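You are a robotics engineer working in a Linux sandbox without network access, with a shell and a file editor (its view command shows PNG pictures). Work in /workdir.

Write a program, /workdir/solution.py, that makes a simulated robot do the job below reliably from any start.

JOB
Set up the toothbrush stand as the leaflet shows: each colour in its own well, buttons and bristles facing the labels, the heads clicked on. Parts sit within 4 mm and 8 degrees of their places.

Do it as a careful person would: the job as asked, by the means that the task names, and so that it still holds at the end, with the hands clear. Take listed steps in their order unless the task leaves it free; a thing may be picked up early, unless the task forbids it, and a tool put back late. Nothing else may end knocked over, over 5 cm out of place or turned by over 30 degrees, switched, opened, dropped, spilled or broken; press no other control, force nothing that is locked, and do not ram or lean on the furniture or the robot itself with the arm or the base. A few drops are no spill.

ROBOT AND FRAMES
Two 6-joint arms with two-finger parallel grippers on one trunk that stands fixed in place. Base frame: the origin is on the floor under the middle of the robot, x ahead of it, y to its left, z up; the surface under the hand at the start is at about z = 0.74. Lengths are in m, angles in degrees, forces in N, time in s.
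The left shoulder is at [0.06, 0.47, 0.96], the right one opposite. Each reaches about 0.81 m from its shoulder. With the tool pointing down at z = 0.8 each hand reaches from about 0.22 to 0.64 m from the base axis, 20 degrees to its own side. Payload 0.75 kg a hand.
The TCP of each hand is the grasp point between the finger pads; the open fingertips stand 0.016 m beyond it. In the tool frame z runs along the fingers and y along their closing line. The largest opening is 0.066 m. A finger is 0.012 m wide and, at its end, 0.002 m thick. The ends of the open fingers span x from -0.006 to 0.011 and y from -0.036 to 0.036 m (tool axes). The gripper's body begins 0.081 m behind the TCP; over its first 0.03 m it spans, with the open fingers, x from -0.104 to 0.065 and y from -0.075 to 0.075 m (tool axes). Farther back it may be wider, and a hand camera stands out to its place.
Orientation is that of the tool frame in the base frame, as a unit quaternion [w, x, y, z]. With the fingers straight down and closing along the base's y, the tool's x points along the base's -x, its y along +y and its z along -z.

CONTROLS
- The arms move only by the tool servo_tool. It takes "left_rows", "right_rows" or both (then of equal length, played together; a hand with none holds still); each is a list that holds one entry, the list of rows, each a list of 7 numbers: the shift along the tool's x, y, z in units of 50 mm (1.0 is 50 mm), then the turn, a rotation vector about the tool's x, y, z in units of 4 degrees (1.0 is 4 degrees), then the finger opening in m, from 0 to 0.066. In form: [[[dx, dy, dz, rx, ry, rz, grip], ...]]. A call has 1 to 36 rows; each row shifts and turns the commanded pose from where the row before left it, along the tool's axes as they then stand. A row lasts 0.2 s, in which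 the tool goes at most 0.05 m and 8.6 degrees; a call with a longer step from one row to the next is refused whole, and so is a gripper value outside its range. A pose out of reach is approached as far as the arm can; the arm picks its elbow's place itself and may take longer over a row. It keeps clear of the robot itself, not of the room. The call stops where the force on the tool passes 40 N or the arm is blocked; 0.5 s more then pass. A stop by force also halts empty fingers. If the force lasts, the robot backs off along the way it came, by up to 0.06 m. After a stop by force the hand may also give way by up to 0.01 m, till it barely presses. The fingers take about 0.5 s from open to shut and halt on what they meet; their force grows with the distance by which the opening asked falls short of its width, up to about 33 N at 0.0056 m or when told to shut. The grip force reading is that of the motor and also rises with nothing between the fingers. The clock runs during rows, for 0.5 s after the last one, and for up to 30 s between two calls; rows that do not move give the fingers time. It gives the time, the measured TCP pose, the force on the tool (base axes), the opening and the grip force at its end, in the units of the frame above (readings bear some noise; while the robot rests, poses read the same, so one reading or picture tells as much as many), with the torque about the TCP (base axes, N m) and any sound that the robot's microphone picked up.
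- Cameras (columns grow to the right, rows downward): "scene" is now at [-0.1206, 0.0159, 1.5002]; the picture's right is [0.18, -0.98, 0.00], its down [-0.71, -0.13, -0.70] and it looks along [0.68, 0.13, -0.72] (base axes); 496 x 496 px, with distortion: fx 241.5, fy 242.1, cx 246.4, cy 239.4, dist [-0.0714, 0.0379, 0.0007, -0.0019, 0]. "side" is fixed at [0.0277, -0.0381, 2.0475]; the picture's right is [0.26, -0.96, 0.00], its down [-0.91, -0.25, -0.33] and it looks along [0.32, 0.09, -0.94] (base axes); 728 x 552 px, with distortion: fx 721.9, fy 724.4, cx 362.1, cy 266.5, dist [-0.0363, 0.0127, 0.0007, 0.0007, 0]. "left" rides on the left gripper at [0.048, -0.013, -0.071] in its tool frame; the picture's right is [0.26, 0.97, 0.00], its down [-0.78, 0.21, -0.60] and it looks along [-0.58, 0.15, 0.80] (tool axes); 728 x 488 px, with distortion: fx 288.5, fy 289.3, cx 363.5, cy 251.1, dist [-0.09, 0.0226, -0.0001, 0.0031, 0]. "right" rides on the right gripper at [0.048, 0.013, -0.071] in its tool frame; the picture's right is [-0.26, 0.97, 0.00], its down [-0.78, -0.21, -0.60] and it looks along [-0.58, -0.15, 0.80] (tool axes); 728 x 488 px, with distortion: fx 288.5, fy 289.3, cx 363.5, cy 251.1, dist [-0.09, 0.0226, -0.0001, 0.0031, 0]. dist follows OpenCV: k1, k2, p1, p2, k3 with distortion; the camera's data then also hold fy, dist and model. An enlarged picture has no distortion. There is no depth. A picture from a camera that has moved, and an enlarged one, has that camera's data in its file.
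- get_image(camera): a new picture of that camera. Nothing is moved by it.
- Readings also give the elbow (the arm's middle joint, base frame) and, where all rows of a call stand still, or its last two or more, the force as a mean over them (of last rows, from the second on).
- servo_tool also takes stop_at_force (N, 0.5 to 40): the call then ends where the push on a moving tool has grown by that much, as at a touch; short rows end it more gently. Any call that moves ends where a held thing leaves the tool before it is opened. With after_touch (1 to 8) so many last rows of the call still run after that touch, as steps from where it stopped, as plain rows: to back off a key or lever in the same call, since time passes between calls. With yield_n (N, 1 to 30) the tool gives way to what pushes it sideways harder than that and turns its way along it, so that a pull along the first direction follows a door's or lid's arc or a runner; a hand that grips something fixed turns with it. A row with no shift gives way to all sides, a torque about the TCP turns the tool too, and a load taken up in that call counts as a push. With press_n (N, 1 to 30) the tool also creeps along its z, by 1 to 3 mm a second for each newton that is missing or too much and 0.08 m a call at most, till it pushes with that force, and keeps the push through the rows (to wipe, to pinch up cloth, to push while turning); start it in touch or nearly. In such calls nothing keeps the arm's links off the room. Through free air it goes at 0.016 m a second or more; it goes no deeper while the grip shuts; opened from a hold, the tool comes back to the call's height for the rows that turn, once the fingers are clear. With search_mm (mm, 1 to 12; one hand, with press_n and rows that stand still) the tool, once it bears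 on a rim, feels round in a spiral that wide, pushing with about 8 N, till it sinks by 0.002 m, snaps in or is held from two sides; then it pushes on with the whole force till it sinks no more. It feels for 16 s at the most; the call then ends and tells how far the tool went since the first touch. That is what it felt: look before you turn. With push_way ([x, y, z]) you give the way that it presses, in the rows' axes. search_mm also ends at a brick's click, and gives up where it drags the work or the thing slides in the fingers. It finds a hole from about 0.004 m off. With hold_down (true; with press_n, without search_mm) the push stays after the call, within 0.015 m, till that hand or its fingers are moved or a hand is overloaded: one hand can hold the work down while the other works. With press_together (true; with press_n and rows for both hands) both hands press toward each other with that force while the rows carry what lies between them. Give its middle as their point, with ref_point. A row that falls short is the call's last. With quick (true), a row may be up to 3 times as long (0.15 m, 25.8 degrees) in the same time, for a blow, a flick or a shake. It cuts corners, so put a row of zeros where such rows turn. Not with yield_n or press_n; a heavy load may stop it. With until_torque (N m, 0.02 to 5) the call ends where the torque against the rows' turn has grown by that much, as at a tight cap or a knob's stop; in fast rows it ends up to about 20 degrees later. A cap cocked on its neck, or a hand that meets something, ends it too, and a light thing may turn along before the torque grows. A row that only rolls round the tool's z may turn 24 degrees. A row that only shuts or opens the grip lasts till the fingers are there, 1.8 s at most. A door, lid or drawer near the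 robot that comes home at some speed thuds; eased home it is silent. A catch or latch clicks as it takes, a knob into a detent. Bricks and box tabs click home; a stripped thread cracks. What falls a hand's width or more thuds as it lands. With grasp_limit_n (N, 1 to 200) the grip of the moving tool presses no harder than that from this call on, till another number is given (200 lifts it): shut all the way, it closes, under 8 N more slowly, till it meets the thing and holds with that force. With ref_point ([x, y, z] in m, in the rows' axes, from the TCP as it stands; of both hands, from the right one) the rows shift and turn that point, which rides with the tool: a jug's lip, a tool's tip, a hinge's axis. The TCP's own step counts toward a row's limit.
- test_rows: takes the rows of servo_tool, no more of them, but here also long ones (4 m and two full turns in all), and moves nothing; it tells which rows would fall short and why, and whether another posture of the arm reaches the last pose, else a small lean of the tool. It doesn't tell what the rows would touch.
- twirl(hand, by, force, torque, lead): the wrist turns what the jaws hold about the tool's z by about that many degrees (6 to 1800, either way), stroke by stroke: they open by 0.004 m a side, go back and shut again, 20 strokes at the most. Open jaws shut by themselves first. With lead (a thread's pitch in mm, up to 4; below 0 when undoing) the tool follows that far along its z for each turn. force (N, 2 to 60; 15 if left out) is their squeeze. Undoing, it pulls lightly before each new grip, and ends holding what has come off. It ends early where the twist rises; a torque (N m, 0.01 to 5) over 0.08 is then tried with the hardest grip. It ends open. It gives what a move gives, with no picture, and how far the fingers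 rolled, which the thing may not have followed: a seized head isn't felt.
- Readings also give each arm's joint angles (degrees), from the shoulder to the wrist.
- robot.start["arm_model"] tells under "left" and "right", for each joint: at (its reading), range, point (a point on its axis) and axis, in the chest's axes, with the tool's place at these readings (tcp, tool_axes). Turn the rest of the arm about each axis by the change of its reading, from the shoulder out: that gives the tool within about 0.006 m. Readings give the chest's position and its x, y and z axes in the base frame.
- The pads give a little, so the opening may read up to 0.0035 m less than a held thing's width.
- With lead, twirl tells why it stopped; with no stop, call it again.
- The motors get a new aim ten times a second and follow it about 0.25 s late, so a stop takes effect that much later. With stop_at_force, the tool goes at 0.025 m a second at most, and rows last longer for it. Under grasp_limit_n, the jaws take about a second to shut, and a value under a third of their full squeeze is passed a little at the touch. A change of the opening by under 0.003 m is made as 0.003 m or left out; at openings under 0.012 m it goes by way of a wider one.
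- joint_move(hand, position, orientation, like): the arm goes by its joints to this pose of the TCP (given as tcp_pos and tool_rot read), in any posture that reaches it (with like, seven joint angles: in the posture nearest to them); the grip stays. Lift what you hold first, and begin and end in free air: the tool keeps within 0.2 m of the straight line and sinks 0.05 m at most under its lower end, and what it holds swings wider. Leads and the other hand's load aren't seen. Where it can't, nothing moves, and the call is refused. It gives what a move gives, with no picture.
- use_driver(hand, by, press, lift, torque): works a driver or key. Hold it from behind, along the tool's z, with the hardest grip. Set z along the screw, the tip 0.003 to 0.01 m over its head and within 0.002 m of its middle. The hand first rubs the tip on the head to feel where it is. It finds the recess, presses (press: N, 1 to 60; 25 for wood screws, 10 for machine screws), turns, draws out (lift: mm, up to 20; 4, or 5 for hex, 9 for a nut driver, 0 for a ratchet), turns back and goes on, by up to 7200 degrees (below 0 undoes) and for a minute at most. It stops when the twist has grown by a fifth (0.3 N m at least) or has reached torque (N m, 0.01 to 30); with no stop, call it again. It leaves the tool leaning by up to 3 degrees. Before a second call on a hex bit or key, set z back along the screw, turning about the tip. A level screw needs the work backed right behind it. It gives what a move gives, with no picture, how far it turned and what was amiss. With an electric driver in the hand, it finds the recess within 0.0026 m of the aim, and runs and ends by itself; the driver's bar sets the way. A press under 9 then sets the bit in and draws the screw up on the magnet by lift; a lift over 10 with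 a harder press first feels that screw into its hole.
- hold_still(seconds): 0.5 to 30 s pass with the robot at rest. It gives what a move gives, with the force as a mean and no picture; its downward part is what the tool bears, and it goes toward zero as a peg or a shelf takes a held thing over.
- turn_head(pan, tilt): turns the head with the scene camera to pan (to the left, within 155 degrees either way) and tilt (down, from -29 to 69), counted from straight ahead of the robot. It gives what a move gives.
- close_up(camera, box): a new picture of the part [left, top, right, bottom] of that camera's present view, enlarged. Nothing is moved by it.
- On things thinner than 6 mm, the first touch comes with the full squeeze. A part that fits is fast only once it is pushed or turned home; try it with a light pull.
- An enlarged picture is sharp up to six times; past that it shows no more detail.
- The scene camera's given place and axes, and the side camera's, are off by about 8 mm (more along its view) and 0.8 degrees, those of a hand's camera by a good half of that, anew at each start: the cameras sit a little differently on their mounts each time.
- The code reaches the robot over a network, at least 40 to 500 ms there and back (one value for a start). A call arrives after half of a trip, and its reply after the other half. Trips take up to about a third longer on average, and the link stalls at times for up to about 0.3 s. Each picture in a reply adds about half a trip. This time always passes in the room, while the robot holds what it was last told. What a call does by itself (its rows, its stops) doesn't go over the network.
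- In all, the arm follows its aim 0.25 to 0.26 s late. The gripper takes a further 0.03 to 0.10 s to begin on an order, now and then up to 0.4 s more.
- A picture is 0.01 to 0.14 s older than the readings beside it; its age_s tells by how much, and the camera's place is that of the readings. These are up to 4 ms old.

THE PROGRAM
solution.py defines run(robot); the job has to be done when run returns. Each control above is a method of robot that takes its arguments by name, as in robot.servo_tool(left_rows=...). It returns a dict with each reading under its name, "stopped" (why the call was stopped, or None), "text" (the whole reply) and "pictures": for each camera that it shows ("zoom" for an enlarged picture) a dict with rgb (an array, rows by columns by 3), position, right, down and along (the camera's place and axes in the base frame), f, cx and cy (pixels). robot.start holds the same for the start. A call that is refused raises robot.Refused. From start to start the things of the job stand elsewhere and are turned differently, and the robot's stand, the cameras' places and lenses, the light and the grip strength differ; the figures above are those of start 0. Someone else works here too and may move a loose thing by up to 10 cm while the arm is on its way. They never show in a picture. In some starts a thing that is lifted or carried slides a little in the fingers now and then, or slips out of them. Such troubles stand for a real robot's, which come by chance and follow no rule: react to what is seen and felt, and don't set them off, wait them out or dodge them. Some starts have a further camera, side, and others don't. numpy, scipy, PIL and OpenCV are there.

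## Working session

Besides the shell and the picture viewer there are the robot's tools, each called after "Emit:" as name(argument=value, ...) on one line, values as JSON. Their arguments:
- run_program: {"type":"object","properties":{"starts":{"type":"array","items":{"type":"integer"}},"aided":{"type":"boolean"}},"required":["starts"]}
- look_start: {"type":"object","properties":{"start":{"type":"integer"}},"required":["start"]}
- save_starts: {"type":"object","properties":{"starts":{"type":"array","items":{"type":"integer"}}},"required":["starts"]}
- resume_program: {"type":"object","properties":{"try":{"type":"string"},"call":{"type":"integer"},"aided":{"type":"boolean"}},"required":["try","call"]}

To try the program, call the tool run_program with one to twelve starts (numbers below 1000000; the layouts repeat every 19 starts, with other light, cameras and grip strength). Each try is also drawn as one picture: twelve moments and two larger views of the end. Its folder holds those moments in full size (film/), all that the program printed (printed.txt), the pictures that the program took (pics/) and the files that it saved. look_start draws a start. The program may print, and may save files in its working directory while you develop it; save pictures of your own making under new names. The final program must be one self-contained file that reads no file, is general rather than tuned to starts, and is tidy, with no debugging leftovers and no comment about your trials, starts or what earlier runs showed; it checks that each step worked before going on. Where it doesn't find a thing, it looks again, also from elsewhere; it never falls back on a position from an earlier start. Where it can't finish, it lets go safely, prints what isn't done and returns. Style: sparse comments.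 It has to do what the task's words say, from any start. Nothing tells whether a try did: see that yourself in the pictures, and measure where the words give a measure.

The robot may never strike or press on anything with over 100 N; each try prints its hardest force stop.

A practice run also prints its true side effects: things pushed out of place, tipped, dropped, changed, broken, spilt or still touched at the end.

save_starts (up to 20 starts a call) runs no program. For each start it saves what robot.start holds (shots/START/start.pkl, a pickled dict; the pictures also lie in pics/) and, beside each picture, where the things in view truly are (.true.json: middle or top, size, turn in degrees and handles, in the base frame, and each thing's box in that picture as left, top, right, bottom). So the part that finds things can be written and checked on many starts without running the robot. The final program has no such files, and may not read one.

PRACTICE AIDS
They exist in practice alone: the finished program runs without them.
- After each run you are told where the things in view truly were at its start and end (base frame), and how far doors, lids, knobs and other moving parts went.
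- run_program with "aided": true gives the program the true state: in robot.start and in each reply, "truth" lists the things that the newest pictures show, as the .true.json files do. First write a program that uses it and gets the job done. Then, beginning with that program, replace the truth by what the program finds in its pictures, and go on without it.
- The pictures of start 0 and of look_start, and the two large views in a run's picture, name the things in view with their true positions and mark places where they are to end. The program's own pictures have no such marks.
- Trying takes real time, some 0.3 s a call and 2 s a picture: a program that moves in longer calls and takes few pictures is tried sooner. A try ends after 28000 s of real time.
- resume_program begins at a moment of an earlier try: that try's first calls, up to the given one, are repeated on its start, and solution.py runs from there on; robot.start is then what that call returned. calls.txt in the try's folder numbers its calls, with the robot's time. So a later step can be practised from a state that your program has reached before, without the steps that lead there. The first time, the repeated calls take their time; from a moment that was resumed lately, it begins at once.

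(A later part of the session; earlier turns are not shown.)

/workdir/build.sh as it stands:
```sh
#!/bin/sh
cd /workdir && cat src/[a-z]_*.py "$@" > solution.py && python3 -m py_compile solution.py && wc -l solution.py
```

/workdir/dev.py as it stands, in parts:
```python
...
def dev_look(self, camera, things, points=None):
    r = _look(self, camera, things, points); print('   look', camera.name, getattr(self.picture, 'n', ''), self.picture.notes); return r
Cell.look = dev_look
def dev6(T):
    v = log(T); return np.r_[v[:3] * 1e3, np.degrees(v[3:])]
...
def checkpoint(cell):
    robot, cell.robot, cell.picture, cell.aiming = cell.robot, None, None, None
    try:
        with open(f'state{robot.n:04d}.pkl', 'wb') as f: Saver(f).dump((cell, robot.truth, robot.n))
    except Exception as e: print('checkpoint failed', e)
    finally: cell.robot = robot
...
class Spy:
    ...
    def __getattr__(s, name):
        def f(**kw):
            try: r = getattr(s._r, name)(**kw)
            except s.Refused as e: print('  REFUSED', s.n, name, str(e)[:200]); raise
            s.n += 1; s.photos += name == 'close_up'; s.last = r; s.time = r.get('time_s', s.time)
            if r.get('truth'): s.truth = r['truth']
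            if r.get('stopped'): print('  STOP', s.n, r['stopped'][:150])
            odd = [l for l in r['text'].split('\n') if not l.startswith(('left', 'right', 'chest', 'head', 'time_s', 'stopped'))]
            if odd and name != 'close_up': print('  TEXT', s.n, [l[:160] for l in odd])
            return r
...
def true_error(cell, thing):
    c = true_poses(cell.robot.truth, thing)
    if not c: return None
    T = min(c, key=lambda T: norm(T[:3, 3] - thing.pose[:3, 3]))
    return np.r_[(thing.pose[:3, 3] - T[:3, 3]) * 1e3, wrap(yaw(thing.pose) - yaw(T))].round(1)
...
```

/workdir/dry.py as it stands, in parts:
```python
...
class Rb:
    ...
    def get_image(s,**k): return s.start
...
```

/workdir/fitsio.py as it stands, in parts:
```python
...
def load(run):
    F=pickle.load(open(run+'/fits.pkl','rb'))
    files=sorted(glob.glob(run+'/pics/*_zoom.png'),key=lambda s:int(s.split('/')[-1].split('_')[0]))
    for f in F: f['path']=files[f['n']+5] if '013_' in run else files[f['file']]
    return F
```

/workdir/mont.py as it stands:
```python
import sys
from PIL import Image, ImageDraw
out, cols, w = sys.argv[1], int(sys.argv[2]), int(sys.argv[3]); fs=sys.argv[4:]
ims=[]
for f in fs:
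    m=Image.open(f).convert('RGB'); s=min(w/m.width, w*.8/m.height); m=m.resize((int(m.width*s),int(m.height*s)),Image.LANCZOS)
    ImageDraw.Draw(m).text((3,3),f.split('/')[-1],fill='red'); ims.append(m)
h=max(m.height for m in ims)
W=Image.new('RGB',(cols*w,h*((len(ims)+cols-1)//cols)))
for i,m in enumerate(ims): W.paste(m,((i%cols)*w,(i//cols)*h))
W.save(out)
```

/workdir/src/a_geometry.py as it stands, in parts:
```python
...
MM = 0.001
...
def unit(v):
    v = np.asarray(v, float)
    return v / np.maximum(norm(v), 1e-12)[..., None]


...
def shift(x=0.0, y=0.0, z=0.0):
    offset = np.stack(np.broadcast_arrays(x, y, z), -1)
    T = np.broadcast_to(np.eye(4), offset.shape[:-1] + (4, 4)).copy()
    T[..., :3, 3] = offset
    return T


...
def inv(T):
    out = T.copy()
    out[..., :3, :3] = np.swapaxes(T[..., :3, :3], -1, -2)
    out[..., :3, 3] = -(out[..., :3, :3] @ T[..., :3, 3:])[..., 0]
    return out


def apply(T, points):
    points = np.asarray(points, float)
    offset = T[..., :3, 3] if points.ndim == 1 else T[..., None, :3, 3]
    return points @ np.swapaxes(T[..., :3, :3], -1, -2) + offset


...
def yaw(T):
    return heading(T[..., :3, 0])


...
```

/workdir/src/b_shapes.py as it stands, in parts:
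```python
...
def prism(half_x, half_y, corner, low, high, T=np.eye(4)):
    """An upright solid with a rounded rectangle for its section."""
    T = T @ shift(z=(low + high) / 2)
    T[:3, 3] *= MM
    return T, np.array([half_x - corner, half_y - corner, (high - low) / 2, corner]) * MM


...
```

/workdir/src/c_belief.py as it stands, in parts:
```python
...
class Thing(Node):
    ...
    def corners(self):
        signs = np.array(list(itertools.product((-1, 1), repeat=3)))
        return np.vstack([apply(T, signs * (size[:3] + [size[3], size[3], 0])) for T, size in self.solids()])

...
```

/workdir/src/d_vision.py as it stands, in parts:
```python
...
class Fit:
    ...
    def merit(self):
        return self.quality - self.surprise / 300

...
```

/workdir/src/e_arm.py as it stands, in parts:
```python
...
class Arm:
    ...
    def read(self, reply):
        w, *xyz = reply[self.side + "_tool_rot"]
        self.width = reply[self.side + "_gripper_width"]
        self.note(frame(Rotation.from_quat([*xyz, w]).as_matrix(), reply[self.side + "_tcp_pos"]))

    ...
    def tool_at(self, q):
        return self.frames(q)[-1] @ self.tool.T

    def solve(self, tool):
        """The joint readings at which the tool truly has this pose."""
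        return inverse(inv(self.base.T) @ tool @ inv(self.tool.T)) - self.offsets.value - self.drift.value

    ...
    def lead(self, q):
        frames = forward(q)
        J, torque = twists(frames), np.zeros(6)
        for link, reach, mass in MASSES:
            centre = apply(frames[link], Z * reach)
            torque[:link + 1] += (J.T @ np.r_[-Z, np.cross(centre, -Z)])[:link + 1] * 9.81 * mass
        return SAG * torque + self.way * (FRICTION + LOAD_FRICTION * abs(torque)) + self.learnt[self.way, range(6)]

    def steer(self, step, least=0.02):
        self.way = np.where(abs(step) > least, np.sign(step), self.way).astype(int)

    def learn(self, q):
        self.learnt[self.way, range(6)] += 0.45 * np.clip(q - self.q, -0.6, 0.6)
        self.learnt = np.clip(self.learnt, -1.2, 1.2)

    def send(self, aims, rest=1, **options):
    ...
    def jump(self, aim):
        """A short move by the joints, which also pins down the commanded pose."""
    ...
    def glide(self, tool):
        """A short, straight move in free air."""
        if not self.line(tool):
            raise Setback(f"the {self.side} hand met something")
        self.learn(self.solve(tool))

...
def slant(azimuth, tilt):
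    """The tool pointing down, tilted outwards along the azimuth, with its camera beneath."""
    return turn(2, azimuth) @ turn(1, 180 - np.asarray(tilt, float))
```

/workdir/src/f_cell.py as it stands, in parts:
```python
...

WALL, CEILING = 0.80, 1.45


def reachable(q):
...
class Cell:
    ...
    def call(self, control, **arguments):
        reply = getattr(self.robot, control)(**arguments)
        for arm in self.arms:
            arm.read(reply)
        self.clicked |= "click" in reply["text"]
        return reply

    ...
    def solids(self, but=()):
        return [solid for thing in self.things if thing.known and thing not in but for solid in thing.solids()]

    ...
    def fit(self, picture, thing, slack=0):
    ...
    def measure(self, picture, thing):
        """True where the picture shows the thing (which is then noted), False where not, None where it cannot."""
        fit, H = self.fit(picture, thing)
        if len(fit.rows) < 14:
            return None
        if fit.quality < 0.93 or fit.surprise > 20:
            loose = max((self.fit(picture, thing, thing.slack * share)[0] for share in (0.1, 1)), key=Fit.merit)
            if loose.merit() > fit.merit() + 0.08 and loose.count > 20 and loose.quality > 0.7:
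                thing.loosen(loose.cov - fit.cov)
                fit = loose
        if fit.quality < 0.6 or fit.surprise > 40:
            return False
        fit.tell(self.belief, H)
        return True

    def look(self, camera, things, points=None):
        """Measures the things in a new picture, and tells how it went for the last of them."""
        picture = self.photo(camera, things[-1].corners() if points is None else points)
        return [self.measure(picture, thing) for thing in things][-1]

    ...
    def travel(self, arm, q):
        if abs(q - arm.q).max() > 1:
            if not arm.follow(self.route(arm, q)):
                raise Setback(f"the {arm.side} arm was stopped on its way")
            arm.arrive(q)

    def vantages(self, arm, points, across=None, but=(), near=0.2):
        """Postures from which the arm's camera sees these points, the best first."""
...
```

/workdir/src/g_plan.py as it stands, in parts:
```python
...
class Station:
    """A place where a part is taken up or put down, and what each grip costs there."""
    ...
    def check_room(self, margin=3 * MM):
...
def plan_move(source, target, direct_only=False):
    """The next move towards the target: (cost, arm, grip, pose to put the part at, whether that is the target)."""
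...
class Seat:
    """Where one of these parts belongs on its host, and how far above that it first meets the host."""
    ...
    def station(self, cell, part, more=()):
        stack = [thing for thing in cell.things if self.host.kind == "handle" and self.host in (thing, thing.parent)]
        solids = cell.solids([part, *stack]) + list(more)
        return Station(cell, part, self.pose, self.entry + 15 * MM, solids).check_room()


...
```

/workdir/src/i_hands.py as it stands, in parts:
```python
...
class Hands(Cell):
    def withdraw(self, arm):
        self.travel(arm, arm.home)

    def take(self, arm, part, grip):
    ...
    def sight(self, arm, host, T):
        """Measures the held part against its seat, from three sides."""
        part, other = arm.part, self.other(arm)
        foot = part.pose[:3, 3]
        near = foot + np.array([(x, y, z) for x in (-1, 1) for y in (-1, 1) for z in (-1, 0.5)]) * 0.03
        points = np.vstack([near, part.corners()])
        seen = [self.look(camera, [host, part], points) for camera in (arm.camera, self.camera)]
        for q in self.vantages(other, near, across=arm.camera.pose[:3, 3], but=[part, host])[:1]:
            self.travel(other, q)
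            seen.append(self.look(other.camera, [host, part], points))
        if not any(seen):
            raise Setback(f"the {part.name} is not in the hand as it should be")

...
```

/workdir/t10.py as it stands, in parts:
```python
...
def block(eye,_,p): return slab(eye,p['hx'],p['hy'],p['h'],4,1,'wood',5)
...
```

View /workdir/start0/pics/000_side.png

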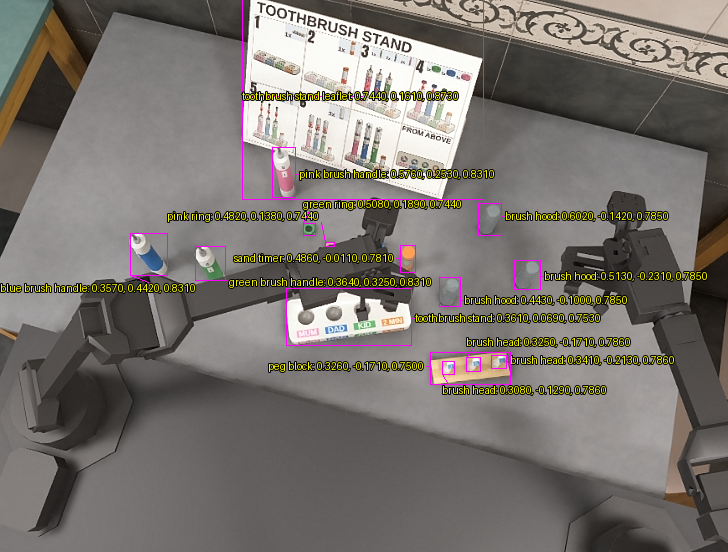

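View /workdir/start0/pics/000_scene.png

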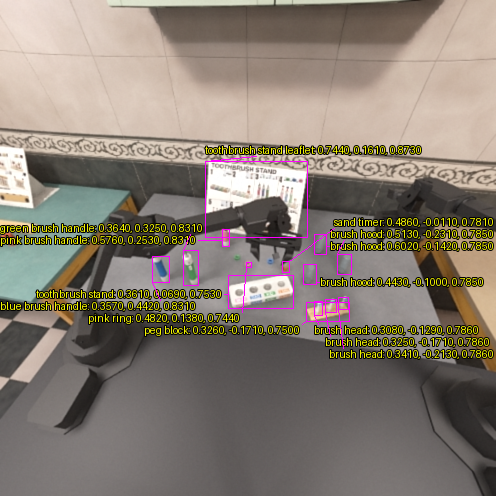

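```bash
cd /workdir; ls runs/018_start0/film runs/018_start0/pics | head -40; cat runs/018_start0/printed.txt | cut -c1-220 | sed -n 1,200p
```

```text
runs/018_start0/film:
00_0s.png
01_17s.png
02_49s.png
03_69s.png
04_91s.png
05_110s.png
06_141s.png
07_175s.png
08_212s.png
09_249s.png
10_307s.png
11_353s.png

runs/018_start0/pics:
000_left.json
000_left.png
000_right.json
000_right.png
000_scene.json
000_scene.png
000_side.json
000_side.png
010_zoom.json
010_zoom.png
012_zoom.json
012_zoom.png
014_zoom.json
014_zoom.png
018_zoom.json
018_zoom.png
022_zoom.json
022_zoom.png
026_zoom.json
026_zoom.png
033_zoom.json
033_zoom.png
037_zoom.json
037_zoom.png
041_zoom.json
   look left 0  stand:0.98/s2/n172/d0.2
   look left 1  stand:1.00/s5/n172/d0.7
   look left 2  stand:0.99/s1/n172/d0.5
   look right 3  stand:0.98/s2/n152/d0.1
   look right 4  stand:1.00/s4/n172/d0.7
   look right 5  stand:0.98/s2/n172/d0.1
   look scene 6  stand:1.00/s5/n172/d0.2 block:0.95/s0/n61/d0.8 timer:0.85/s5/n114/d0.7
timer right tilt 25 call 34
   look right 7  timer:0.83/s3/n112/d0.5
   width 0.0228
   look right 8  stand:0.83/s2/n77/d0.2 timer:0.91/s1/n104/d0.6
   look scene 9  stand:0.99/s2/n143/d0.1 timer:0.80/s2/n49/d0.3
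   look left 10  stand:0.98/s5/n91/d0.2 timer:0.72/s8/n98/d0.6
      line [ 0.3  1.8 21.8  0.2  0.  -0.2]
      line [-0.5 -1.3 19.5 -0.1  0.2  0.3]
      settle [ 0.5  0.1 17.8 -0.  -0.1  0. ]
      line [-0.2  2.   8.   0.2 -0.1 -0. ]
      line [-0.1 -0.1  0.6  0.3 -0.  -0.2]
   look right 11  timer:0.83/s0/n83/LOOSE1/d1.0
   look right 12  stand:0.82/s1/n78/d0.0 timer:0.91/s5/n90/d0.6
   look left 13  stand:0.96/s5/n67/d0.2 timer:0.87/s8/n90/d0.4
   seated [ 0.01 -0.24  0.31  0.16 -0.03  0.07] [([0.75, 0.832], 0, 133.0)]
green handle left tilt 20 call 60
   look left 14  handle:0.91/s5/n163/d2.5
   width 0.0267
   look left 15  stand:1.00/s1/n62/d0.0 handle:0.91/s0/n154/d0.9
   look scene 16  stand:1.00/s1/n167/d0.1 handle:0.97/s4/n120/d0.3
  STOP 78 stopped (right hand): the arm was blocked (hand on the robot's body); the commanded pose is now the measured one
  TEXT 78 ['stops so far: 1']
   look right 17  stand:1.00/s3/n135/d0.2 handle:0.96/s7/n118/d0.7
  TEXT 80 ['stops so far: 1']
      line [-0.5 -0.3 28.6  0.1 -0.1  0.3]
  TEXT 81 ['stops so far: 1']
      line [-0.2 -0.5 26.2  0.1 -0.2  0.1]
  TEXT 82 ['stops so far: 1']
      settle [ 0.5  0.  23.7  0.2 -0.2  0.1]
  TEXT 83 ['stops so far: 1']
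      line [ 0.  -0.4 13.2 -0.   0.   0. ]
  TEXT 84 ['stops so far: 1']
      line [ 0.2 -0.1  1.6 -0.1 -0.   0.3]
   look left 18  handle:0.88/s3/n136/d0.2
  TEXT 86 ['stops so far: 1']
  TEXT 87 ['stops so far: 1']
   look left 19  stand:0.86/s0/n72/d0.0 handle:0.90/s2/n143/d0.4
   look right 20  stand:1.00/s1/n123/d0.1 handle:0.92/s14/n119/d0.5
   seated [ 0.    0.3   0.73 -0.18 -0.06  0.13] [([0.746, 0.928], 0, -66.0)]
green ring left tilt 15 call 89
  TEXT 90 ['stops so far: 1']
  TEXT 91 ['stops so far: 1']
  TEXT 92 ['stops so far: 1']
  TEXT 93 ['stops so far: 1']
  TEXT 94 ['stops so far: 1']
   look left 21  ring:0.97/s1/n38/d1.5
  TEXT 96 ['stops so far: 1']
  TEXT 97 ['stops so far: 1']
  TEXT 98 ['stops so far: 1']
  TEXT 99 ['stops so far: 1']
   width 0.0218
  TEXT 100 ['stops so far: 1']
  TEXT 101 ['stops so far: 1']
   look left 22  handle:0.83/s2/n141/d0.1 ring:1.00/s1/n31/d0.7
   look scene 23  handle:0.92/s8/n158/d0.2 ring:1.00/s1/n14/d0.3
  TEXT 104 ['stops so far: 1']
  TEXT 105 ['stops so far: 1']
   look right 24  handle:0.94/s1/n47/d0.1 ring:0.81/s2/n26/d0.7
  TEXT 107 ['stops so far: 1']
      line [ 2.2  0.5 42.3  0.2 -0.5  0. ]
  TEXT 108 ['stops so far: 1']
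      line [ 0.8  0.6 36.4  0.2  0.  -0.1]
  TEXT 109 ['stops so far: 1']
  TEXT 110 ['stops so far: 1']
  TEXT 111 ['stops so far: 1']
      settle [ 0.6 -0.1 34.2 -0.1 -0.2  0.1]
  TEXT 112 ['stops so far: 1']
      line [ 0.1 -0.3 26.7 -0.1 -0.2 -0.1]
  TEXT 113 ['stops so far: 1']
      line [-0.  -0.3 13.5 -0.1 -0.2 -0.2]
  TEXT 114 ['stops so far: 1']
      line [ 0.3 -1.   2.3 -0.1 -0.2 -0.3]
   look left 25  ring:0.93/s3/n29/d0.1
  TEXT 116 ['stops so far: 1']
  TEXT 117 ['stops so far: 1']
   look left 26  handle:0.83/s3/n64/d0.1 ring:1.00/s2/n36/d0.4
   look right 27  handle:0.97/s1/n30/d0.0 ring:1.00/s6/n40/d0.4
   seated [-0.01 -0.38 -0.03  0.    0.    0.08] [([0.746, 0.928], 0, -66.0), ([0.896, 0.905], 0, -102.0)]
head left tilt 35 call 119
  TEXT 120 ['stops so far: 1']
  TEXT 121 ['stops so far: 1']
  TEXT 122 ['stops so far: 1']
  TEXT 123 ['stops so far: 1']
  TEXT 124 ['stops so far: 1']
   look left 28  head:0.92/s4/n93/d0.6
  TEXT 126 ['stops so far: 1']
  TEXT 127 ['stops so far: 1']
  TEXT 128 ['stops so far: 1']
  TEXT 129 ['stops so far: 1']
   width 0.0125
  TEXT 130 ['stops so far: 1']
  TEXT 131 ['stops so far: 1']
   look left 29  handle:0.85/s1/n54/d0.1 head:0.84/s1/n89/d1.1
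   look scene 30  handle:0.97/s4/n148/d0.2 head:0.77/s7/n30/d0.4
  TEXT 134 ['stops so far: 1']
  TEXT 135 ['stops so far: 1']
   look right 31  handle:0.86/s3/n66/d0.0 head:0.95/s3/n87/d0.3
  TEXT 137 ['stops so far: 1']
      line [ 0.9 -0.1 30.8 -0.2  0.2 -0.1]
  TEXT 138 ['stops so far: 1']
      line [-0.7  0.4 24.8  0.   0.2  0.3]
  TEXT 139 ['stops so far: 1']
  TEXT 140 ['stops so far: 1']
  TEXT 141 ['stops so far: 1']
  TEXT 142 ['stops so far: 1']
  TEXT 143 ['stops so far: 1']
      settle [-1.   0.4 24.1 -0.3  0.3  0.2]
  TEXT 144 ['stops so far: 1']
      line [ 2.3  0.3 20.6  0.3 -0.4 -0.1]
  TEXT 145 ['stops so far: 1']
      line [ 2.2 -0.7 37.6  0.4 -0.4  0.1]
   look left 32  handle:0.81/s1/n52/d0.1 head:0.83/s1/n89/d0.2
   look scene 33  handle:0.91/s2/n145/d0.1 head:0.88/s8/n32/LOOSE2/d9.7
   look right 34  handle:0.87/s2/n67/d0.1 head:0.83/s8/n93/LOOSE2/d9.5
  TEXT 149 ['stops so far: 1']
      line [ 1.1  0.6 34.6  0.4 -0.6 -0.1]
  TEXT 150 ['stops so far: 1']
      line [ 1.2 -1.  28.2 -0.  -0.4 -0. ]
  TEXT 151 ['stops so far: 1']
  TEXT 152 ['stops so far: 1']
  TEXT 153 ['stops so far: 1']
  TEXT 154 ['stops so far: 1']
  TEXT 155 ['stops so far: 1']
      settle [-1.1  0.6 23.9  0.1  0.5  0.1]
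  TEXT 156 ['stops so far: 1']
      line [ 1.5  0.5 20.5  0.2 -0.3 -0.1]
  TEXT 157 ['stops so far: 1']
      line [ 1.5 -0.1 37.  -0.  -0.4 -0.2]
   look left 35  handle:0.85/s2/n54/d0.1 head:0.83/s2/n87/d0.4
   look scene 36  handle:0.93/s1/n143/d0.1 head:0.72/s6/n25/d0.5
   look right 37  handle:0.88/s3/n66/d0.1 head:0.92/s3/n87/d0.1
  TEXT 161 ['stops so far: 1']
      line [ 0.8 -0.3 34.6  0.1 -0.5 -0.1]
  TEXT 162 ['stops so far: 1']
      line [ 1.3 -0.4 28.6 -0.1 -0.4  0.1]
  TEXT 163 ['stops so far: 1']
      settle [-0.4 -0.  26.4 -0.4 -0.2 -0.1]
  TEXT 164 ['stops so far: 1']
      line [ 0.7  0.4 16.9  0.   0.1 -0.1]
  TEXT 165 ['stops so far: 1']
      line [ 1.   0.1 15.9  0.1  0.   0. ]
   look left 38  head:0.78/s1/n87/d0.1
  TEXT 167 ['stops so far: 1']
      push [-0.8 -0.5 13.6 -0.3  0.4  0.1] 3 [ 2.5 -1.4  4.2] [0. 0. 0. 0. 0. 0.]
  TEXT 168 ['stops so far: 1']
      push [-2.3 -0.9 11.9 -0.2  0.5  0.2] 6 [ 1.6 -1.1  9.6] [ 0.   -0.01  0.13  0.06 -0.39  0.1 ]
  TEXT 169 ['stops so far: 1']
      push [-3.5 -2.2  7.9 -0.4  1.2 -0.4] 9 [-0.8 -0.2 11.1] [ 0.06  0.11  0.09 -0.19 -0.79  0.5 ]
  TEXT 170 ['stops so far: 1']
      push [-1.3 -0.1  6.3  0.   0.1  0.1] 12 [ 5.3 -5.  19.1] [ 0.08  0.23  0.23  0.09 -1.79  0.15]
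  TEXT 171 ['stops so far: 1']
      push [-2.4 -0.9  5.5 -0.   0.3 -0.1] 15 [-2.6  4.7 17.7] [ 0.1   0.35  0.07 -0.05 -1.78  0.32]
  TEXT 172 ['stops so far: 1']
      push [-2.8 -0.6  5.2  0.   0.5 -0.2] 18 [-0.7  1.3 23.2] [ 0.11  0.54 -0.15 -0.   -1.94  0.22]
  TEXT 173 ['heard: snap', 'stops so far: 1']
      push [-3.4 -1.2 -0.5 -0.4  1.1 -0. ] 21 [-0.3 -1.6 25.3] [ 0.1   0.72 -0.3   0.01 -2.25  0.07]
  TEXT 174 ['stops so far: 1']
      push [-1.7 -0.1 -0.7 -0.   0.2 -0.1] 24 [ 4.7 -4.2 33. ] [ 0.09  0.82 -0.15  0.09 -3.21  0.05]
  TEXT 175 ['stops so far: 1']
      push [-1.6 -0.2 -0.8  0.1  0.2 -0. ] 27 [ 4.9 -6.5 36.6] [ 0.05  0.95 -0.3   0.18 -3.31 -0.08]
  TEXT 176 ['stops so far: 1']
      push [-1.8 -0.3 -1.1  0.1  0.2 -0. ] 30 [ 4.5 -4.1 39.7] [ 0.07  1.09 -0.47  0.03 -3.34  0.01]
  TEXT 177 ['stops so far: 1']
      push [-3.7 -1.1 -2.7 -0.3  0.6  0. ] 33 [-0.9  0.2 38.8] [ 0.09  1.24 -0.67 -0.13 -3.37  0.1 ]
  STOP 178 stopped in row 2 (left hand): the force on the tool passed its limit at 40 N (the readings are from after the stop); the commanded pose is now the mea
  TEXT 178 ['stops so far: 2, the hardest at 40 N']
      push [-3.9 -0.8 -2.5 -0.3  0.7  0. ] 36 [-1.7  4.4 -1.8] [ 0.08  1.48 -0.85 -0.04 -3.84  0.07]
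  TEXT 179 ['stops so far: 2, the hardest at 40 N']
      push [-1.3 -0.9 -1.  -0.4 -0.1 -0.2] 0 [-6.   6.8 -0.6] 0
   look right 39  handle:0.88/s6/n16/d0.3 head:0.87/s2/n87/LOOSE2/d2.6
[ 0.17 -0.22  0.8   1.27 -0.68  2.85]
  TEXT 181 ['stops so far: 2, the hardest at 40 N']
  TEXT 182 ['stops so far: 2, the hardest at 40 N']
   look left 40  handle:1.00/s0/n19/d0.1 head:0.98/s2/n93/LOOSE2/d0.6
   look right 41  handle:- head:0.90/s17/n103/d1.2
   seated [ 1.14  0.49 -0.67 -0.03 -1.19  6.41] [([0.746, 0.928], 0, -64.0), ([0.896, 0.905], 0, -104.0), ([0.905, 0.977], 1, -57.0)]
hood left tilt 35 call 184
  TEXT 185 ['stops so far: 2, the hardest at 40 N']
  TEXT 186 ['stops so far: 2, the hardest at 40 N']
  TEXT 187 ['stops so far: 2, the hardest at 40 N']
  TEXT 188 ['stops so far: 2, the hardest at 40 N']
  TEXT 189 ['stops so far: 2, the hardest at 40 N']
   look left 42  hood:0.92/s2/n84/d0.7
  TEXT 191 ['stops so far: 2, the hardest at 40 N']
  TEXT 192 ['stops so far: 2, the hardest at 40 N']
  TEXT 193 ['stops so far: 2, the hardest at 40 N']
  TEXT 194 ['stops so far: 2, the hardest at 40 N']
  TEXT 195 ['stops so far: 2, the hardest at 40 N']
  TEXT 196 ['stops so far: 2, the hardest at 40 N']
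   width 0.0274
  TEXT 197 ['stops so far: 2, the hardest at 40 N']
  TEXT 198 ['stops so far: 2, the hardest at 40 N']
   look left 43  handle:- hood:0.93/s0/n81/d0.7
```

View /workdir/runs/018_start0/film.png

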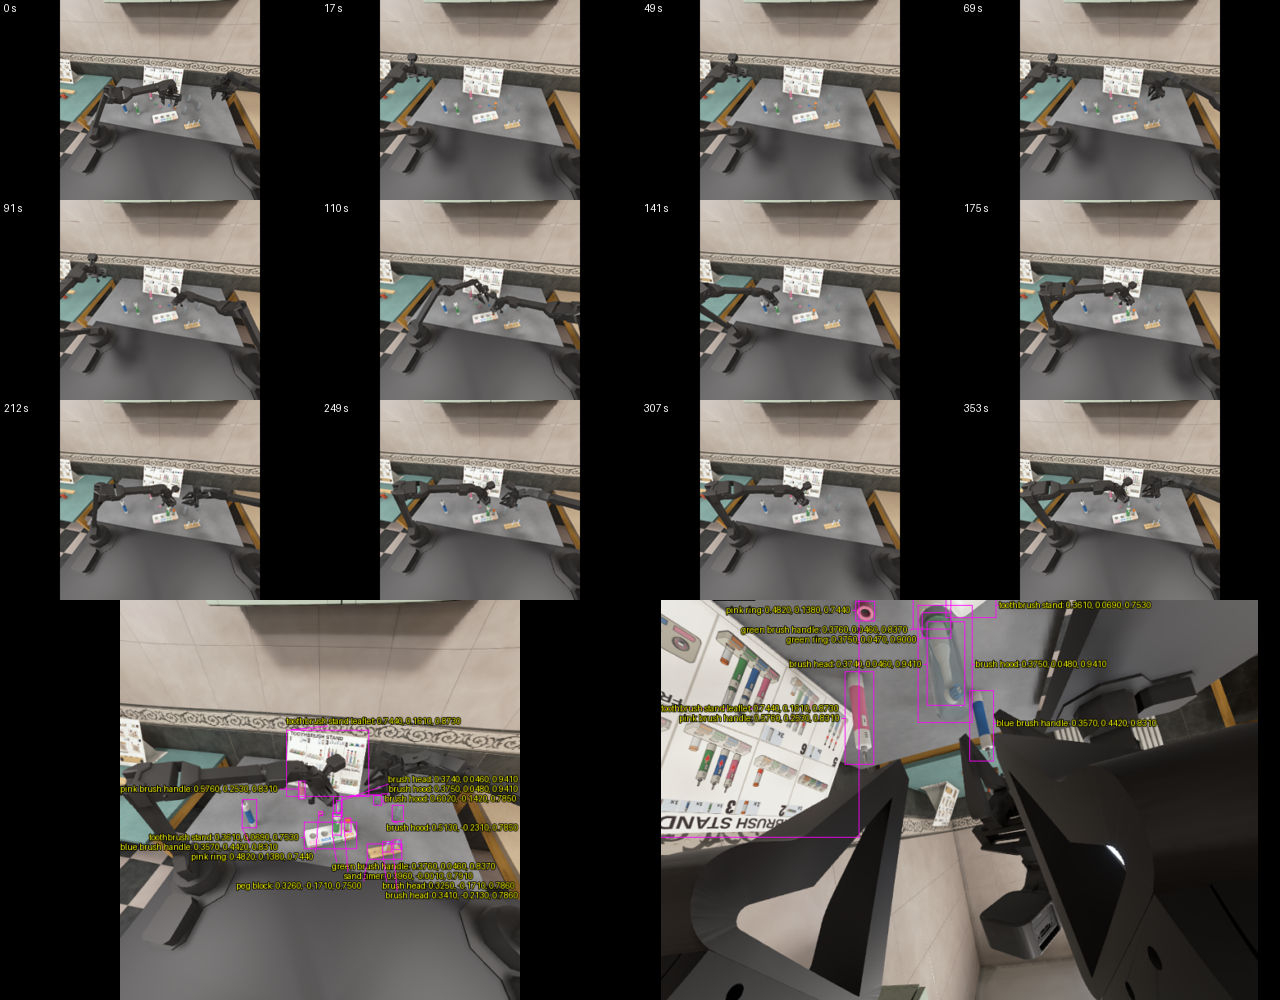

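```bash
cd /workdir; python3 - <<'E'
import re
s=open('dev.py').read()
s=s.replace("'time_s', 'stopped'))]","'time_s', 'stopped', 'stops so far'))]")
open('dev.py','w').write(s)
s=open('src/f_cell.py').read()
s=s.replace('''self.clicked |= "click" in reply["text"]''','''self.clicked |= "snap" in reply["text"] or "click" in reply["text"]''')
open('src/f_cell.py','w').write(s)
E
cat > exp/x5.py <<'E'
RESUME = '/workdir/runs/018_start0/state0119.pkl'
def experiment(cell):
    h = cell.handles[2]; seat = Seat([], h, (0, 0, 159), 23); part = cell.heads[0]
    r = cell.arms[1]
    cell.withdraw(cell.arms[0])
    for z, x in ((.93, .27), (1.0, .22)):
        cell.travel(r, r.solve(shift(x, -.3, z) @ slant(70, 45))); d = cell.robot.get_image(camera='right')
        pickle.dump(r.camera.pose, open(f'cam{cell.robot.n}.pkl', 'wb'))
    cost, arm, grip, pose, final = plan_move(Station(cell, part, part.pose).check_room(), seat.station(cell, part), True)
    T = inv(seat.host.pose) @ pose
    cell.take(arm, part, grip)
    above = lambda z: shift(z=z) @ h.pose @ T @ inv(part.T)
    off = lambda: dev6(inv(h.pose @ T) @ part.pose)
    cell.travel(arm, arm.solve(above(.038))); cell.sight(arm, h, T)
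    print('true', true_error(cell, part), true_error(cell, h), 'call', cell.robot.n)
    checkpoint(cell)
    for method in ('rows', 'jump', 'rows', 'jump'):
      for step in (.0015, .003):
        arm.glide(above(.06)); arm.glide(above(.052)); E = []; D = []
        for k in range(8):
            z = .052 - step * (k + 1); q = arm.solve(above(z)); arm.steer(q - arm.solve(above(z + step)))
            (arm.jump if method == 'jump' else lambda a: arm.send([a]))(q + arm.lead(q))
            E.append(off()[:3] - [0, 0, z * 1e3]); D.append(arm.q - q)
        E = np.array(E); print(method, step, 'mean', E.mean(0), 'sd', E.std(0), 'step sd', np.diff(E, axis=0).std(0), 'joints', np.std(D, 0)); print(E.T.round(1))
E
./build.sh dev.py exp/x5.py; sed -n 117,121p runs/018_start0/calls.txt | cut -c1-150
```

```text
1432 solution.py
117 215.1 s servo_tool
118 215.2 s close_up
119 215.4 s close_up
120 222.1 s servo_tool
121 222.9 s joint_move
```

Emit:
resume_program(try="018_start0", call=119, aided=true)

```text
start 0: the program ran to its end; ended at 353 s after 106 calls; force stops 0; side effects: tb head is still touched; tb head does not stay where it was left; picture: runs/019_start0/film.png
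truly, at the start (base frame, m): toothbrush stand middle [0.361, 0.069, 0.753], turned -67.0 degrees; pink brush handle middle [0.576, 0.253, 0.831], turned -60.0 degrees; pink ring middle [0.482, 0.138, 0.744], turned -134.0 degrees; brush hood middle [0.602, -0.142, 0.785], turned -1.0 degrees; blue brush handle middle [0.357, 0.442, 0.831], turned -138.0 degrees; blue ring middle [0.511, 0.052, 0.744], turned 4.0 degrees; brush hood middle [0.443, -0.1, 0.785], turned -41.0 degrees; green brush handle middle [0.364, 0.325, 0.831], turned -55.0 degrees; green ring middle [0.508, 0.189, 0.744], turned -84.0 degrees; brush hood middle [0.513, -0.231, 0.785], turned -9.0 degrees; sand timer middle [0.486, -0.011, 0.781], turned 127.0 degrees; brush head middle [0.308, -0.129, 0.786], turned -68.0 degrees; brush head middle [0.325, -0.171, 0.786], turned -68.0 degrees; brush head middle [0.341, -0.213, 0.786], turned -68.0 degrees; peg block middle [0.326, -0.171, 0.75], turned -68.0 degrees; toothbrush stand leaflet middle [0.744, 0.161, 0.873], turned -93.0 degrees
truly, at the end (base frame, m): toothbrush stand middle [0.361, 0.069, 0.753], turned -67.0 degrees; pink brush handle middle [0.576, 0.253, 0.831], turned -60.0 degrees; pink ring middle [0.482, 0.138, 0.744], turned -134.0 degrees; brush hood middle [0.602, -0.142, 0.785], turned -1.0 degrees; blue brush handle middle [0.357, 0.442, 0.831], turned -138.0 degrees; blue ring middle [0.511, 0.052, 0.744], turned 4.0 degrees; brush hood middle [0.443, -0.1, 0.785], turned -41.0 degrees; green brush handle middle [0.376, 0.047, 0.837], turned -66.0 degrees; green ring middle [0.375, 0.047, 0.9], turned -102.0 degrees; brush hood middle [0.513, -0.231, 0.785], turned -9.0 degrees; sand timer middle [0.396,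 -0.001, 0.791], turned 133.0 degrees; brush head middle [0.374, 0.047, 0.968], turned -61.0 degrees; brush head middle [0.325, -0.171, 0.786], turned -68.0 degrees; brush head middle [0.342, -0.213, 0.786], turned -68.0 degrees; peg block middle [0.326, -0.171, 0.75], turned -68.0 degrees; toothbrush stand leaflet middle [0.744, 0.161, 0.873], turned -93.0 degrees
  TEXT 124 ['taken']
  TEXT 127 ['taken']
head left tilt 35 call 127
   look left 0  head:0.91/s3/n103/d0.6
   width 0.0125
   look left 1  handle:0.80/s1/n54/d0.1 head:0.87/s2/n90/d1.8
   look scene 2  handle:0.95/s4/n148/d0.2 head:0.86/s3/n35/LOOSE2/d6.9
   look right 3  handle:0.88/s2/n65/d0.0 head:0.89/s4/n92/LOOSE2/d7.2
true [ 2.2  2.   0.2 -3.2] [ 0.8  0.5  0.7 -0.1] call 145
rows 0.0015 mean [-0.46  0.63 -0.06] sd [0.24 0.13 0.41] step sd [0.29 0.2  0.68] joints [0.02 0.05 0.08 0.08 0.07 0.11]
[[-0.2 -0.5 -0.8 -0.7 -0.6 -0.6 -0.  -0.4]
 [ 0.7  0.6  0.6  0.4  0.6  0.6  0.9  0.5]
 [-0.1  0.5 -0.3  0.1 -0.8 -0.4  0.6 -0. ]]
rows 0.003 mean [-0.45  0.71  0.55] sd [0.53 0.53 0.63] step sd [0.56 0.47 0.76] joints [0.02 0.1  0.14 0.31 0.1  0.38]
[[ 0.5 -0.2 -0.7 -0.7 -0.6 -0.3 -0.1 -1.4]
 [ 0.1  0.  -0.   1.1  1.2  1.2  1.3  0.7]
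 [ 0.   0.2  0.3 -0.4  1.2  1.3  1.4  0.5]]
jump 0.0015 mean [ 0.21 -0.9  -0.29] sd [0.24 0.14 0.2 ] step sd [0.25 0.11 0.33] joints [0.03 0.04 0.08 0.12 0.06 0.14]
[[ 0.7  0.3  0.2 -0.1  0.2  0.   0.2  0.2]
 [-0.8 -0.8 -0.9 -0.9 -0.9 -0.8 -0.9 -1.2]
 [-0.1 -0.1 -0.6 -0.4  0.  -0.5 -0.2 -0.4]]
jump 0.003 mean [-0.3  -0.27 -0.51] sd [0.38 0.37 0.25] step sd [0.5  0.21 0.23] joints [0.03 0.04 0.08 0.09 0.04 0.1 ]
[[-0.9 -0.4 -0.5 -0.3  0.   0.4 -0.6 -0.1]
 [ 0.1  0.1  0.  -0.  -0.4 -0.3 -0.9 -0.8]
 [-0.8 -0.8 -0.6 -0.4 -0.1 -0.2 -0.6 -0.6]]
rows 0.0015 mean [-0.64  0.26 -0.54] sd [0.45 0.19 0.6 ] step sd [0.34 0.18 0.67] joints [0.04 0.09 0.14 0.1  0.11 0.07]
[[-0.3 -0.  -0.7 -0.5 -0.3 -0.7 -1.2 -1.5]
 [-0.1  0.3  0.4  0.5  0.5  0.3  0.2  0. ]
 [-0.1  0.5 -0.  -1.5 -1.1 -0.9 -0.8 -0.4]]
rows 0.003 mean [-0.48  0.35 -1.13] sd [0.54 0.31 0.95] step sd [0.66 0.23 1.15] joints [0.03 0.14 0.24 0.12 0.38 0.12]
[[-0.8 -0.1  0.  -0.3 -1.3 -1.4 -0.1  0.1]
 [ 0.7  0.9  0.5  0.1  0.2 -0.   0.2  0.1]
 [-0.2 -0.3 -0.6 -1.  -3.4 -1.7 -0.8 -1. ]]
jump 0.0015 mean [0.13 0.33 0.28] sd [0.17 0.15 0.53] step sd [0.2  0.21 0.58] joints [0.06 0.07 0.07 0.2  0.11 0.17]
[[-0.   0.   0.   0.2 -0.1  0.3  0.4  0.3]
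 [ 0.3  0.7  0.4  0.2  0.2  0.3  0.4  0.1]
 [-1.   0.1  0.6  0.3  0.8  0.3  0.8  0.3]]
jump 0.003 mean [ 0.   -0.28 -0.13] sd [0.19 0.21 0.33] step sd [0.31 0.26 0.35] joints [0.02 0.07 0.1  0.11 0.11 0.11]
[[-0.1 -0.1 -0.2  0.1 -0.1  0.   0.4 -0.1]
 [-0.1 -0.1 -0.4 -0.  -0.3 -0.6 -0.3 -0.6]
 [-0.2 -0.2 -0.2 -0.1  0.2  0.4 -0.1 -0.8]]
real 147 cpu 5
```

```bash
cd /workdir; ls runs/019_start0 runs/019_start0/pics; python3 mont.py /tmp/m.png 3 560 runs/019_start0/pics/12[47]_right.png runs/019_start0/o00[0-3].jpg
```

```text
runs/019_start0:
calls.txt
cam124.pkl
cam127.pkl
film
film.png
fits.pkl
o000.jpg
o001.jpg
o002.jpg
o003.jpg
pics
printed.txt
solution.py
state0145.pkl
trace.pkl

runs/019_start0/pics:
146_zoom.json
146_zoom.png
152_right.json
152_right.png
155_right.json
155_right.png
164_zoom.json
164_zoom.png
171_zoom.json
171_zoom.png
172_zoom.json
172_zoom.png
176_zoom.json
176_zoom.pngTraceback (most recent call last):
  File "/workdir/mont.py", line 6, in <module>
    m=Image.open(f).convert('RGB'); s=min(w/m.width, w*.8/m.height); m=m.resize((int(m.width*s),int(m.height*s)),Image.LANCZOS)
      ~~~~~~~~~~^^^
    fp = builtins.open(filename, "rb")
FileNotFoundError: [Errno 2] No such file or directory: 'runs/019_start0/pics/12[47]_right.png'
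```

View /tmp/m.png

```text
The path /tmp/m.png does not exist. Please provide a valid path.
```

```bash
cd /workdir; python3 mont.py /tmp/m.png 3 600 runs/019_start0/pics/15[25]_right.png runs/019_start0/o00[0-3].jpg
```

```text
(no output)
```

View /tmp/m.png

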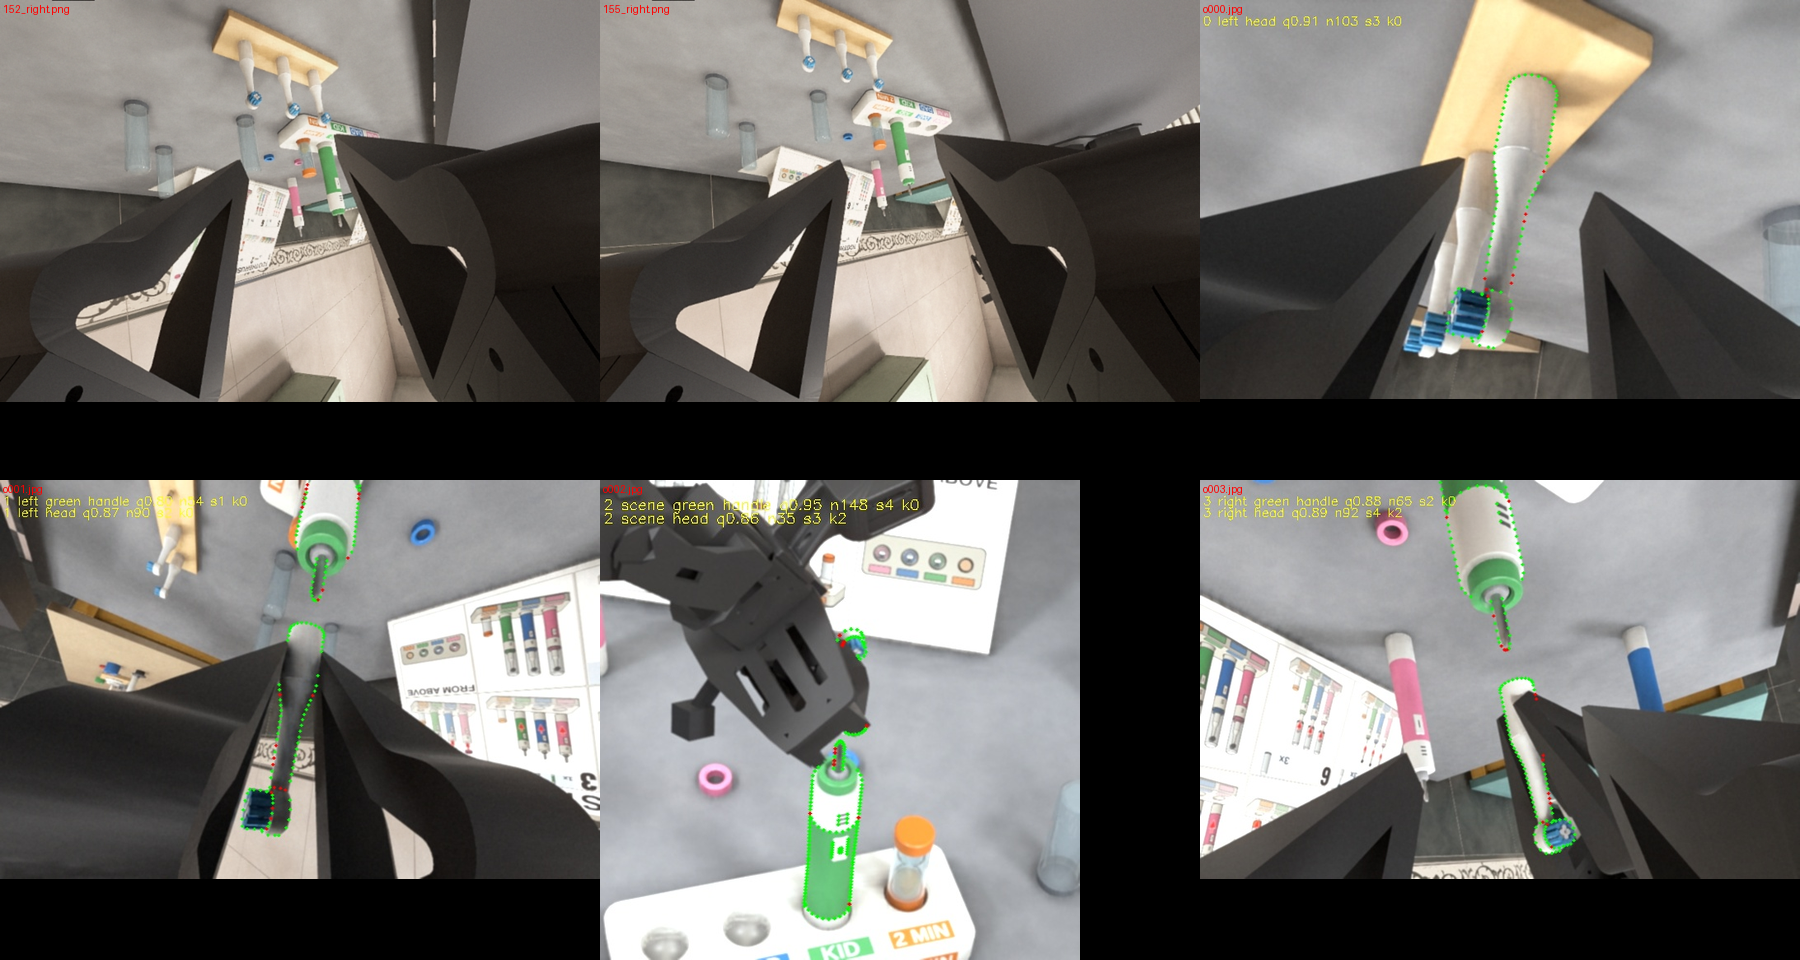

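```bash
cd /workdir; cat > /tmp/s.py <<'E'
import numpy as np, cv2, pickle, json
np.set_printoptions(precision=3,suppress=True)
def rays(n,cam,pts):
    j=json.load(open(f'runs/019_start0/pics/{n}_right.json')); T=pickle.load(open(f'runs/019_start0/cam{cam}.pkl','rb'))
    K=np.array([[288.5,0,363.5],[0,289.3,251.1],[0,0,1]]); u=cv2.undistortPoints(np.array(pts,float)[:,None]*728/600,K,np.array([-.09,.0226,-.0001,.0031,0]))[:,0]
    d=np.c_[u,np.ones(len(u))]@T[:3,:3].T; return T[:3,3],d
o1,d1=rays(152,124,[(445,130),(466,5)]); o2,d2=rays(155,127,[(408,135),(367,5)])
for o,d in ((o1,d1),(o2,d2)):
    print(o)
    for z in (.74,.8,.82,.83,.84,.85): print(z,[(o+r*(z-o[2])/r[2])[:2] for r in d])
o1,d1=rays(152,124,[(437,110),(438,5)])
for z in (.74,.76): print('edge',z,[(o1+r*(z-o1[2])/r[2])[:2] for r in d1])
E
python3 /tmp/s.py
```

```text
[ 0.228 -0.37   0.952]
0.74 [array([0.145, 0.285]), array([ 0.139, -0.097])]
0.8 [array([0.168, 0.099]), array([ 0.164, -0.174])]
0.82 [array([0.176, 0.037]), array([ 0.173, -0.2  ])]
0.83 [array([0.18 , 0.006]), array([ 0.177, -0.213])]
0.84 [array([ 0.184, -0.025]), array([ 0.181, -0.226])]
0.85 [array([ 0.188, -0.056]), array([ 0.185, -0.239])]
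[ 0.179 -0.369  1.021]
0.74 [array([0.181, 0.462]), array([ 0.179, -0.087])]
0.8 [array([0.181, 0.285]), array([ 0.179, -0.147])]
0.82 [array([0.181, 0.226]), array([ 0.179, -0.167])]
0.83 [array([0.181, 0.197]), array([ 0.179, -0.177])]
0.84 [array([0.181, 0.167]), array([ 0.179, -0.187])]
0.85 [array([0.18 , 0.137]), array([ 0.179, -0.197])]
edge 0.74 [array([0.165, 0.147]), array([ 0.166, -0.116])]
edge 0.76 [array([0.171, 0.098]), array([ 0.172, -0.14 ])]
```

```bash
cd /workdir; python3 - <<'E'
s=open('src/f_cell.py').read()
s=s.replace('''WALL, CEILING = 0.80, 1.45
''','''WALL, CEILING = 0.80, 1.45
TRUNK = prism(200, 700, 1, 700, 835, shift(x=-19))
''')
s=s.replace('''        return [solid for thing in self.things if thing.known and thing not in but for solid in thing.solids()]''',
'''        return [TRUNK] + [s for thing in self.things if thing.known and thing not in but for s in thing.solids()]''')
s=s.replace('''            if loose.merit() > fit.merit() + 0.08 and loose.count > 20 and loose.quality > 0.7:''',
'''            if loose.merit() > max(fit.merit() + 0.08, 0.7) and loose.count > max(20, fit.count + 4):''')
open('src/f_cell.py','w').write(s)
s=open('src/i_hands.py').read()
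s=s.replace('''        seen = [self.look(camera, [host, part], points) for camera in (arm.camera, self.camera)]''','''        seen = [self.look(arm.camera, [host, part], points)]''')
open('src/i_hands.py','w').write(s)
s=open('dev.py').read()
s=s.replace("self.picture.notes); return r","self.picture.notes, true_error(self, things[-1]) if self.robot.truth else ''); return r")
open('dev.py','w').write(s)
E
cat > exp/x6.py <<'E'
RESUME = '/workdir/runs/019_start0/state0145.pkl'
def experiment(cell):
    h = cell.handles[2]; seat = Seat([], h, (0, 0, 159), 23); part = cell.heads[0]; arm, r = cell.arms
    T = seat.T
    above = lambda z, d=(0, 0): shift(z=z) @ h.pose @ T @ shift(*d) @ inv(part.T)
    off = lambda: dev6(inv(h.pose @ T) @ part.pose)
    cell.sight(arm, h, T)
    for cam in (arm.camera, r.camera): cell.look(cam, [part], apply(part.pose, [[0, 0, .05], [0, 0, .072]]))
    for d in ((0, 0), (1, 0), (-1, 0), (0, 1), (0, -1), (2, 0), (-2, 0), (0, 2), (0, -2), (1.5, 1.5), (0, 0)):
        d = np.array(d) * MM; arm.glide(above(.042, d)); arm.glide(above(.033, d)); E = [off()]; z = .033
        while z > .0165:
            z -= .0015; q = arm.solve(above(z, d)); nominal = q - arm.solve(above(z + .0015, d))
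            arm.steer(np.where(abs(nominal) > .06, nominal, (q - arm.q) * (abs(q - arm.q) > [.04, .2, .2, .2, .2, .3])))
            arm.jump(q + arm.lead(q))
            if z > .0235: arm.learn(q)
            E.append(off())
        print('offset', d * 1e3); print(np.array(E)[:, :3].T.round(1))
        arm.glide(above(.036, d))
    cell.sight(arm, h, T); checkpoint(cell); print('call', cell.robot.n)
    cell.withdraw(r); cell.withdraw(arm)
    for a, t in ((r, cell.heads[1]), (r, cell.heads[2])):
        pts = apply(t.pose, [[0, 0, .05], [0, 0, .072]]); qs = cell.vantages(a, pts, near=.16); done = []
        for q in qs:
            e = unit((a.tool_at(q) @ a.camera.T)[:3, 3] - pts[1])
            if all(e @ o < .88 for o in done) and len(done) < 5:
                done.append(e); cell.travel(a, q); cell.look(a.camera, [cell.block], cell.block.corners()); cell.look(a.camera, [t], pts)
    print('block', yaw(cell.block.pose), [yaw(t.pose) for t in cell.heads[1:]])
E
./build.sh dev.py exp/x6.py; sed -n 143,147p runs/019_start0/calls.txt | cut -c1-150
```

```text
1436 solution.py
143 270.0 s servo_tool
144 270.8 s joint_move
145 270.9 s close_up
146 273.0 s servo_tool
147 274.4 s servo_tool
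```

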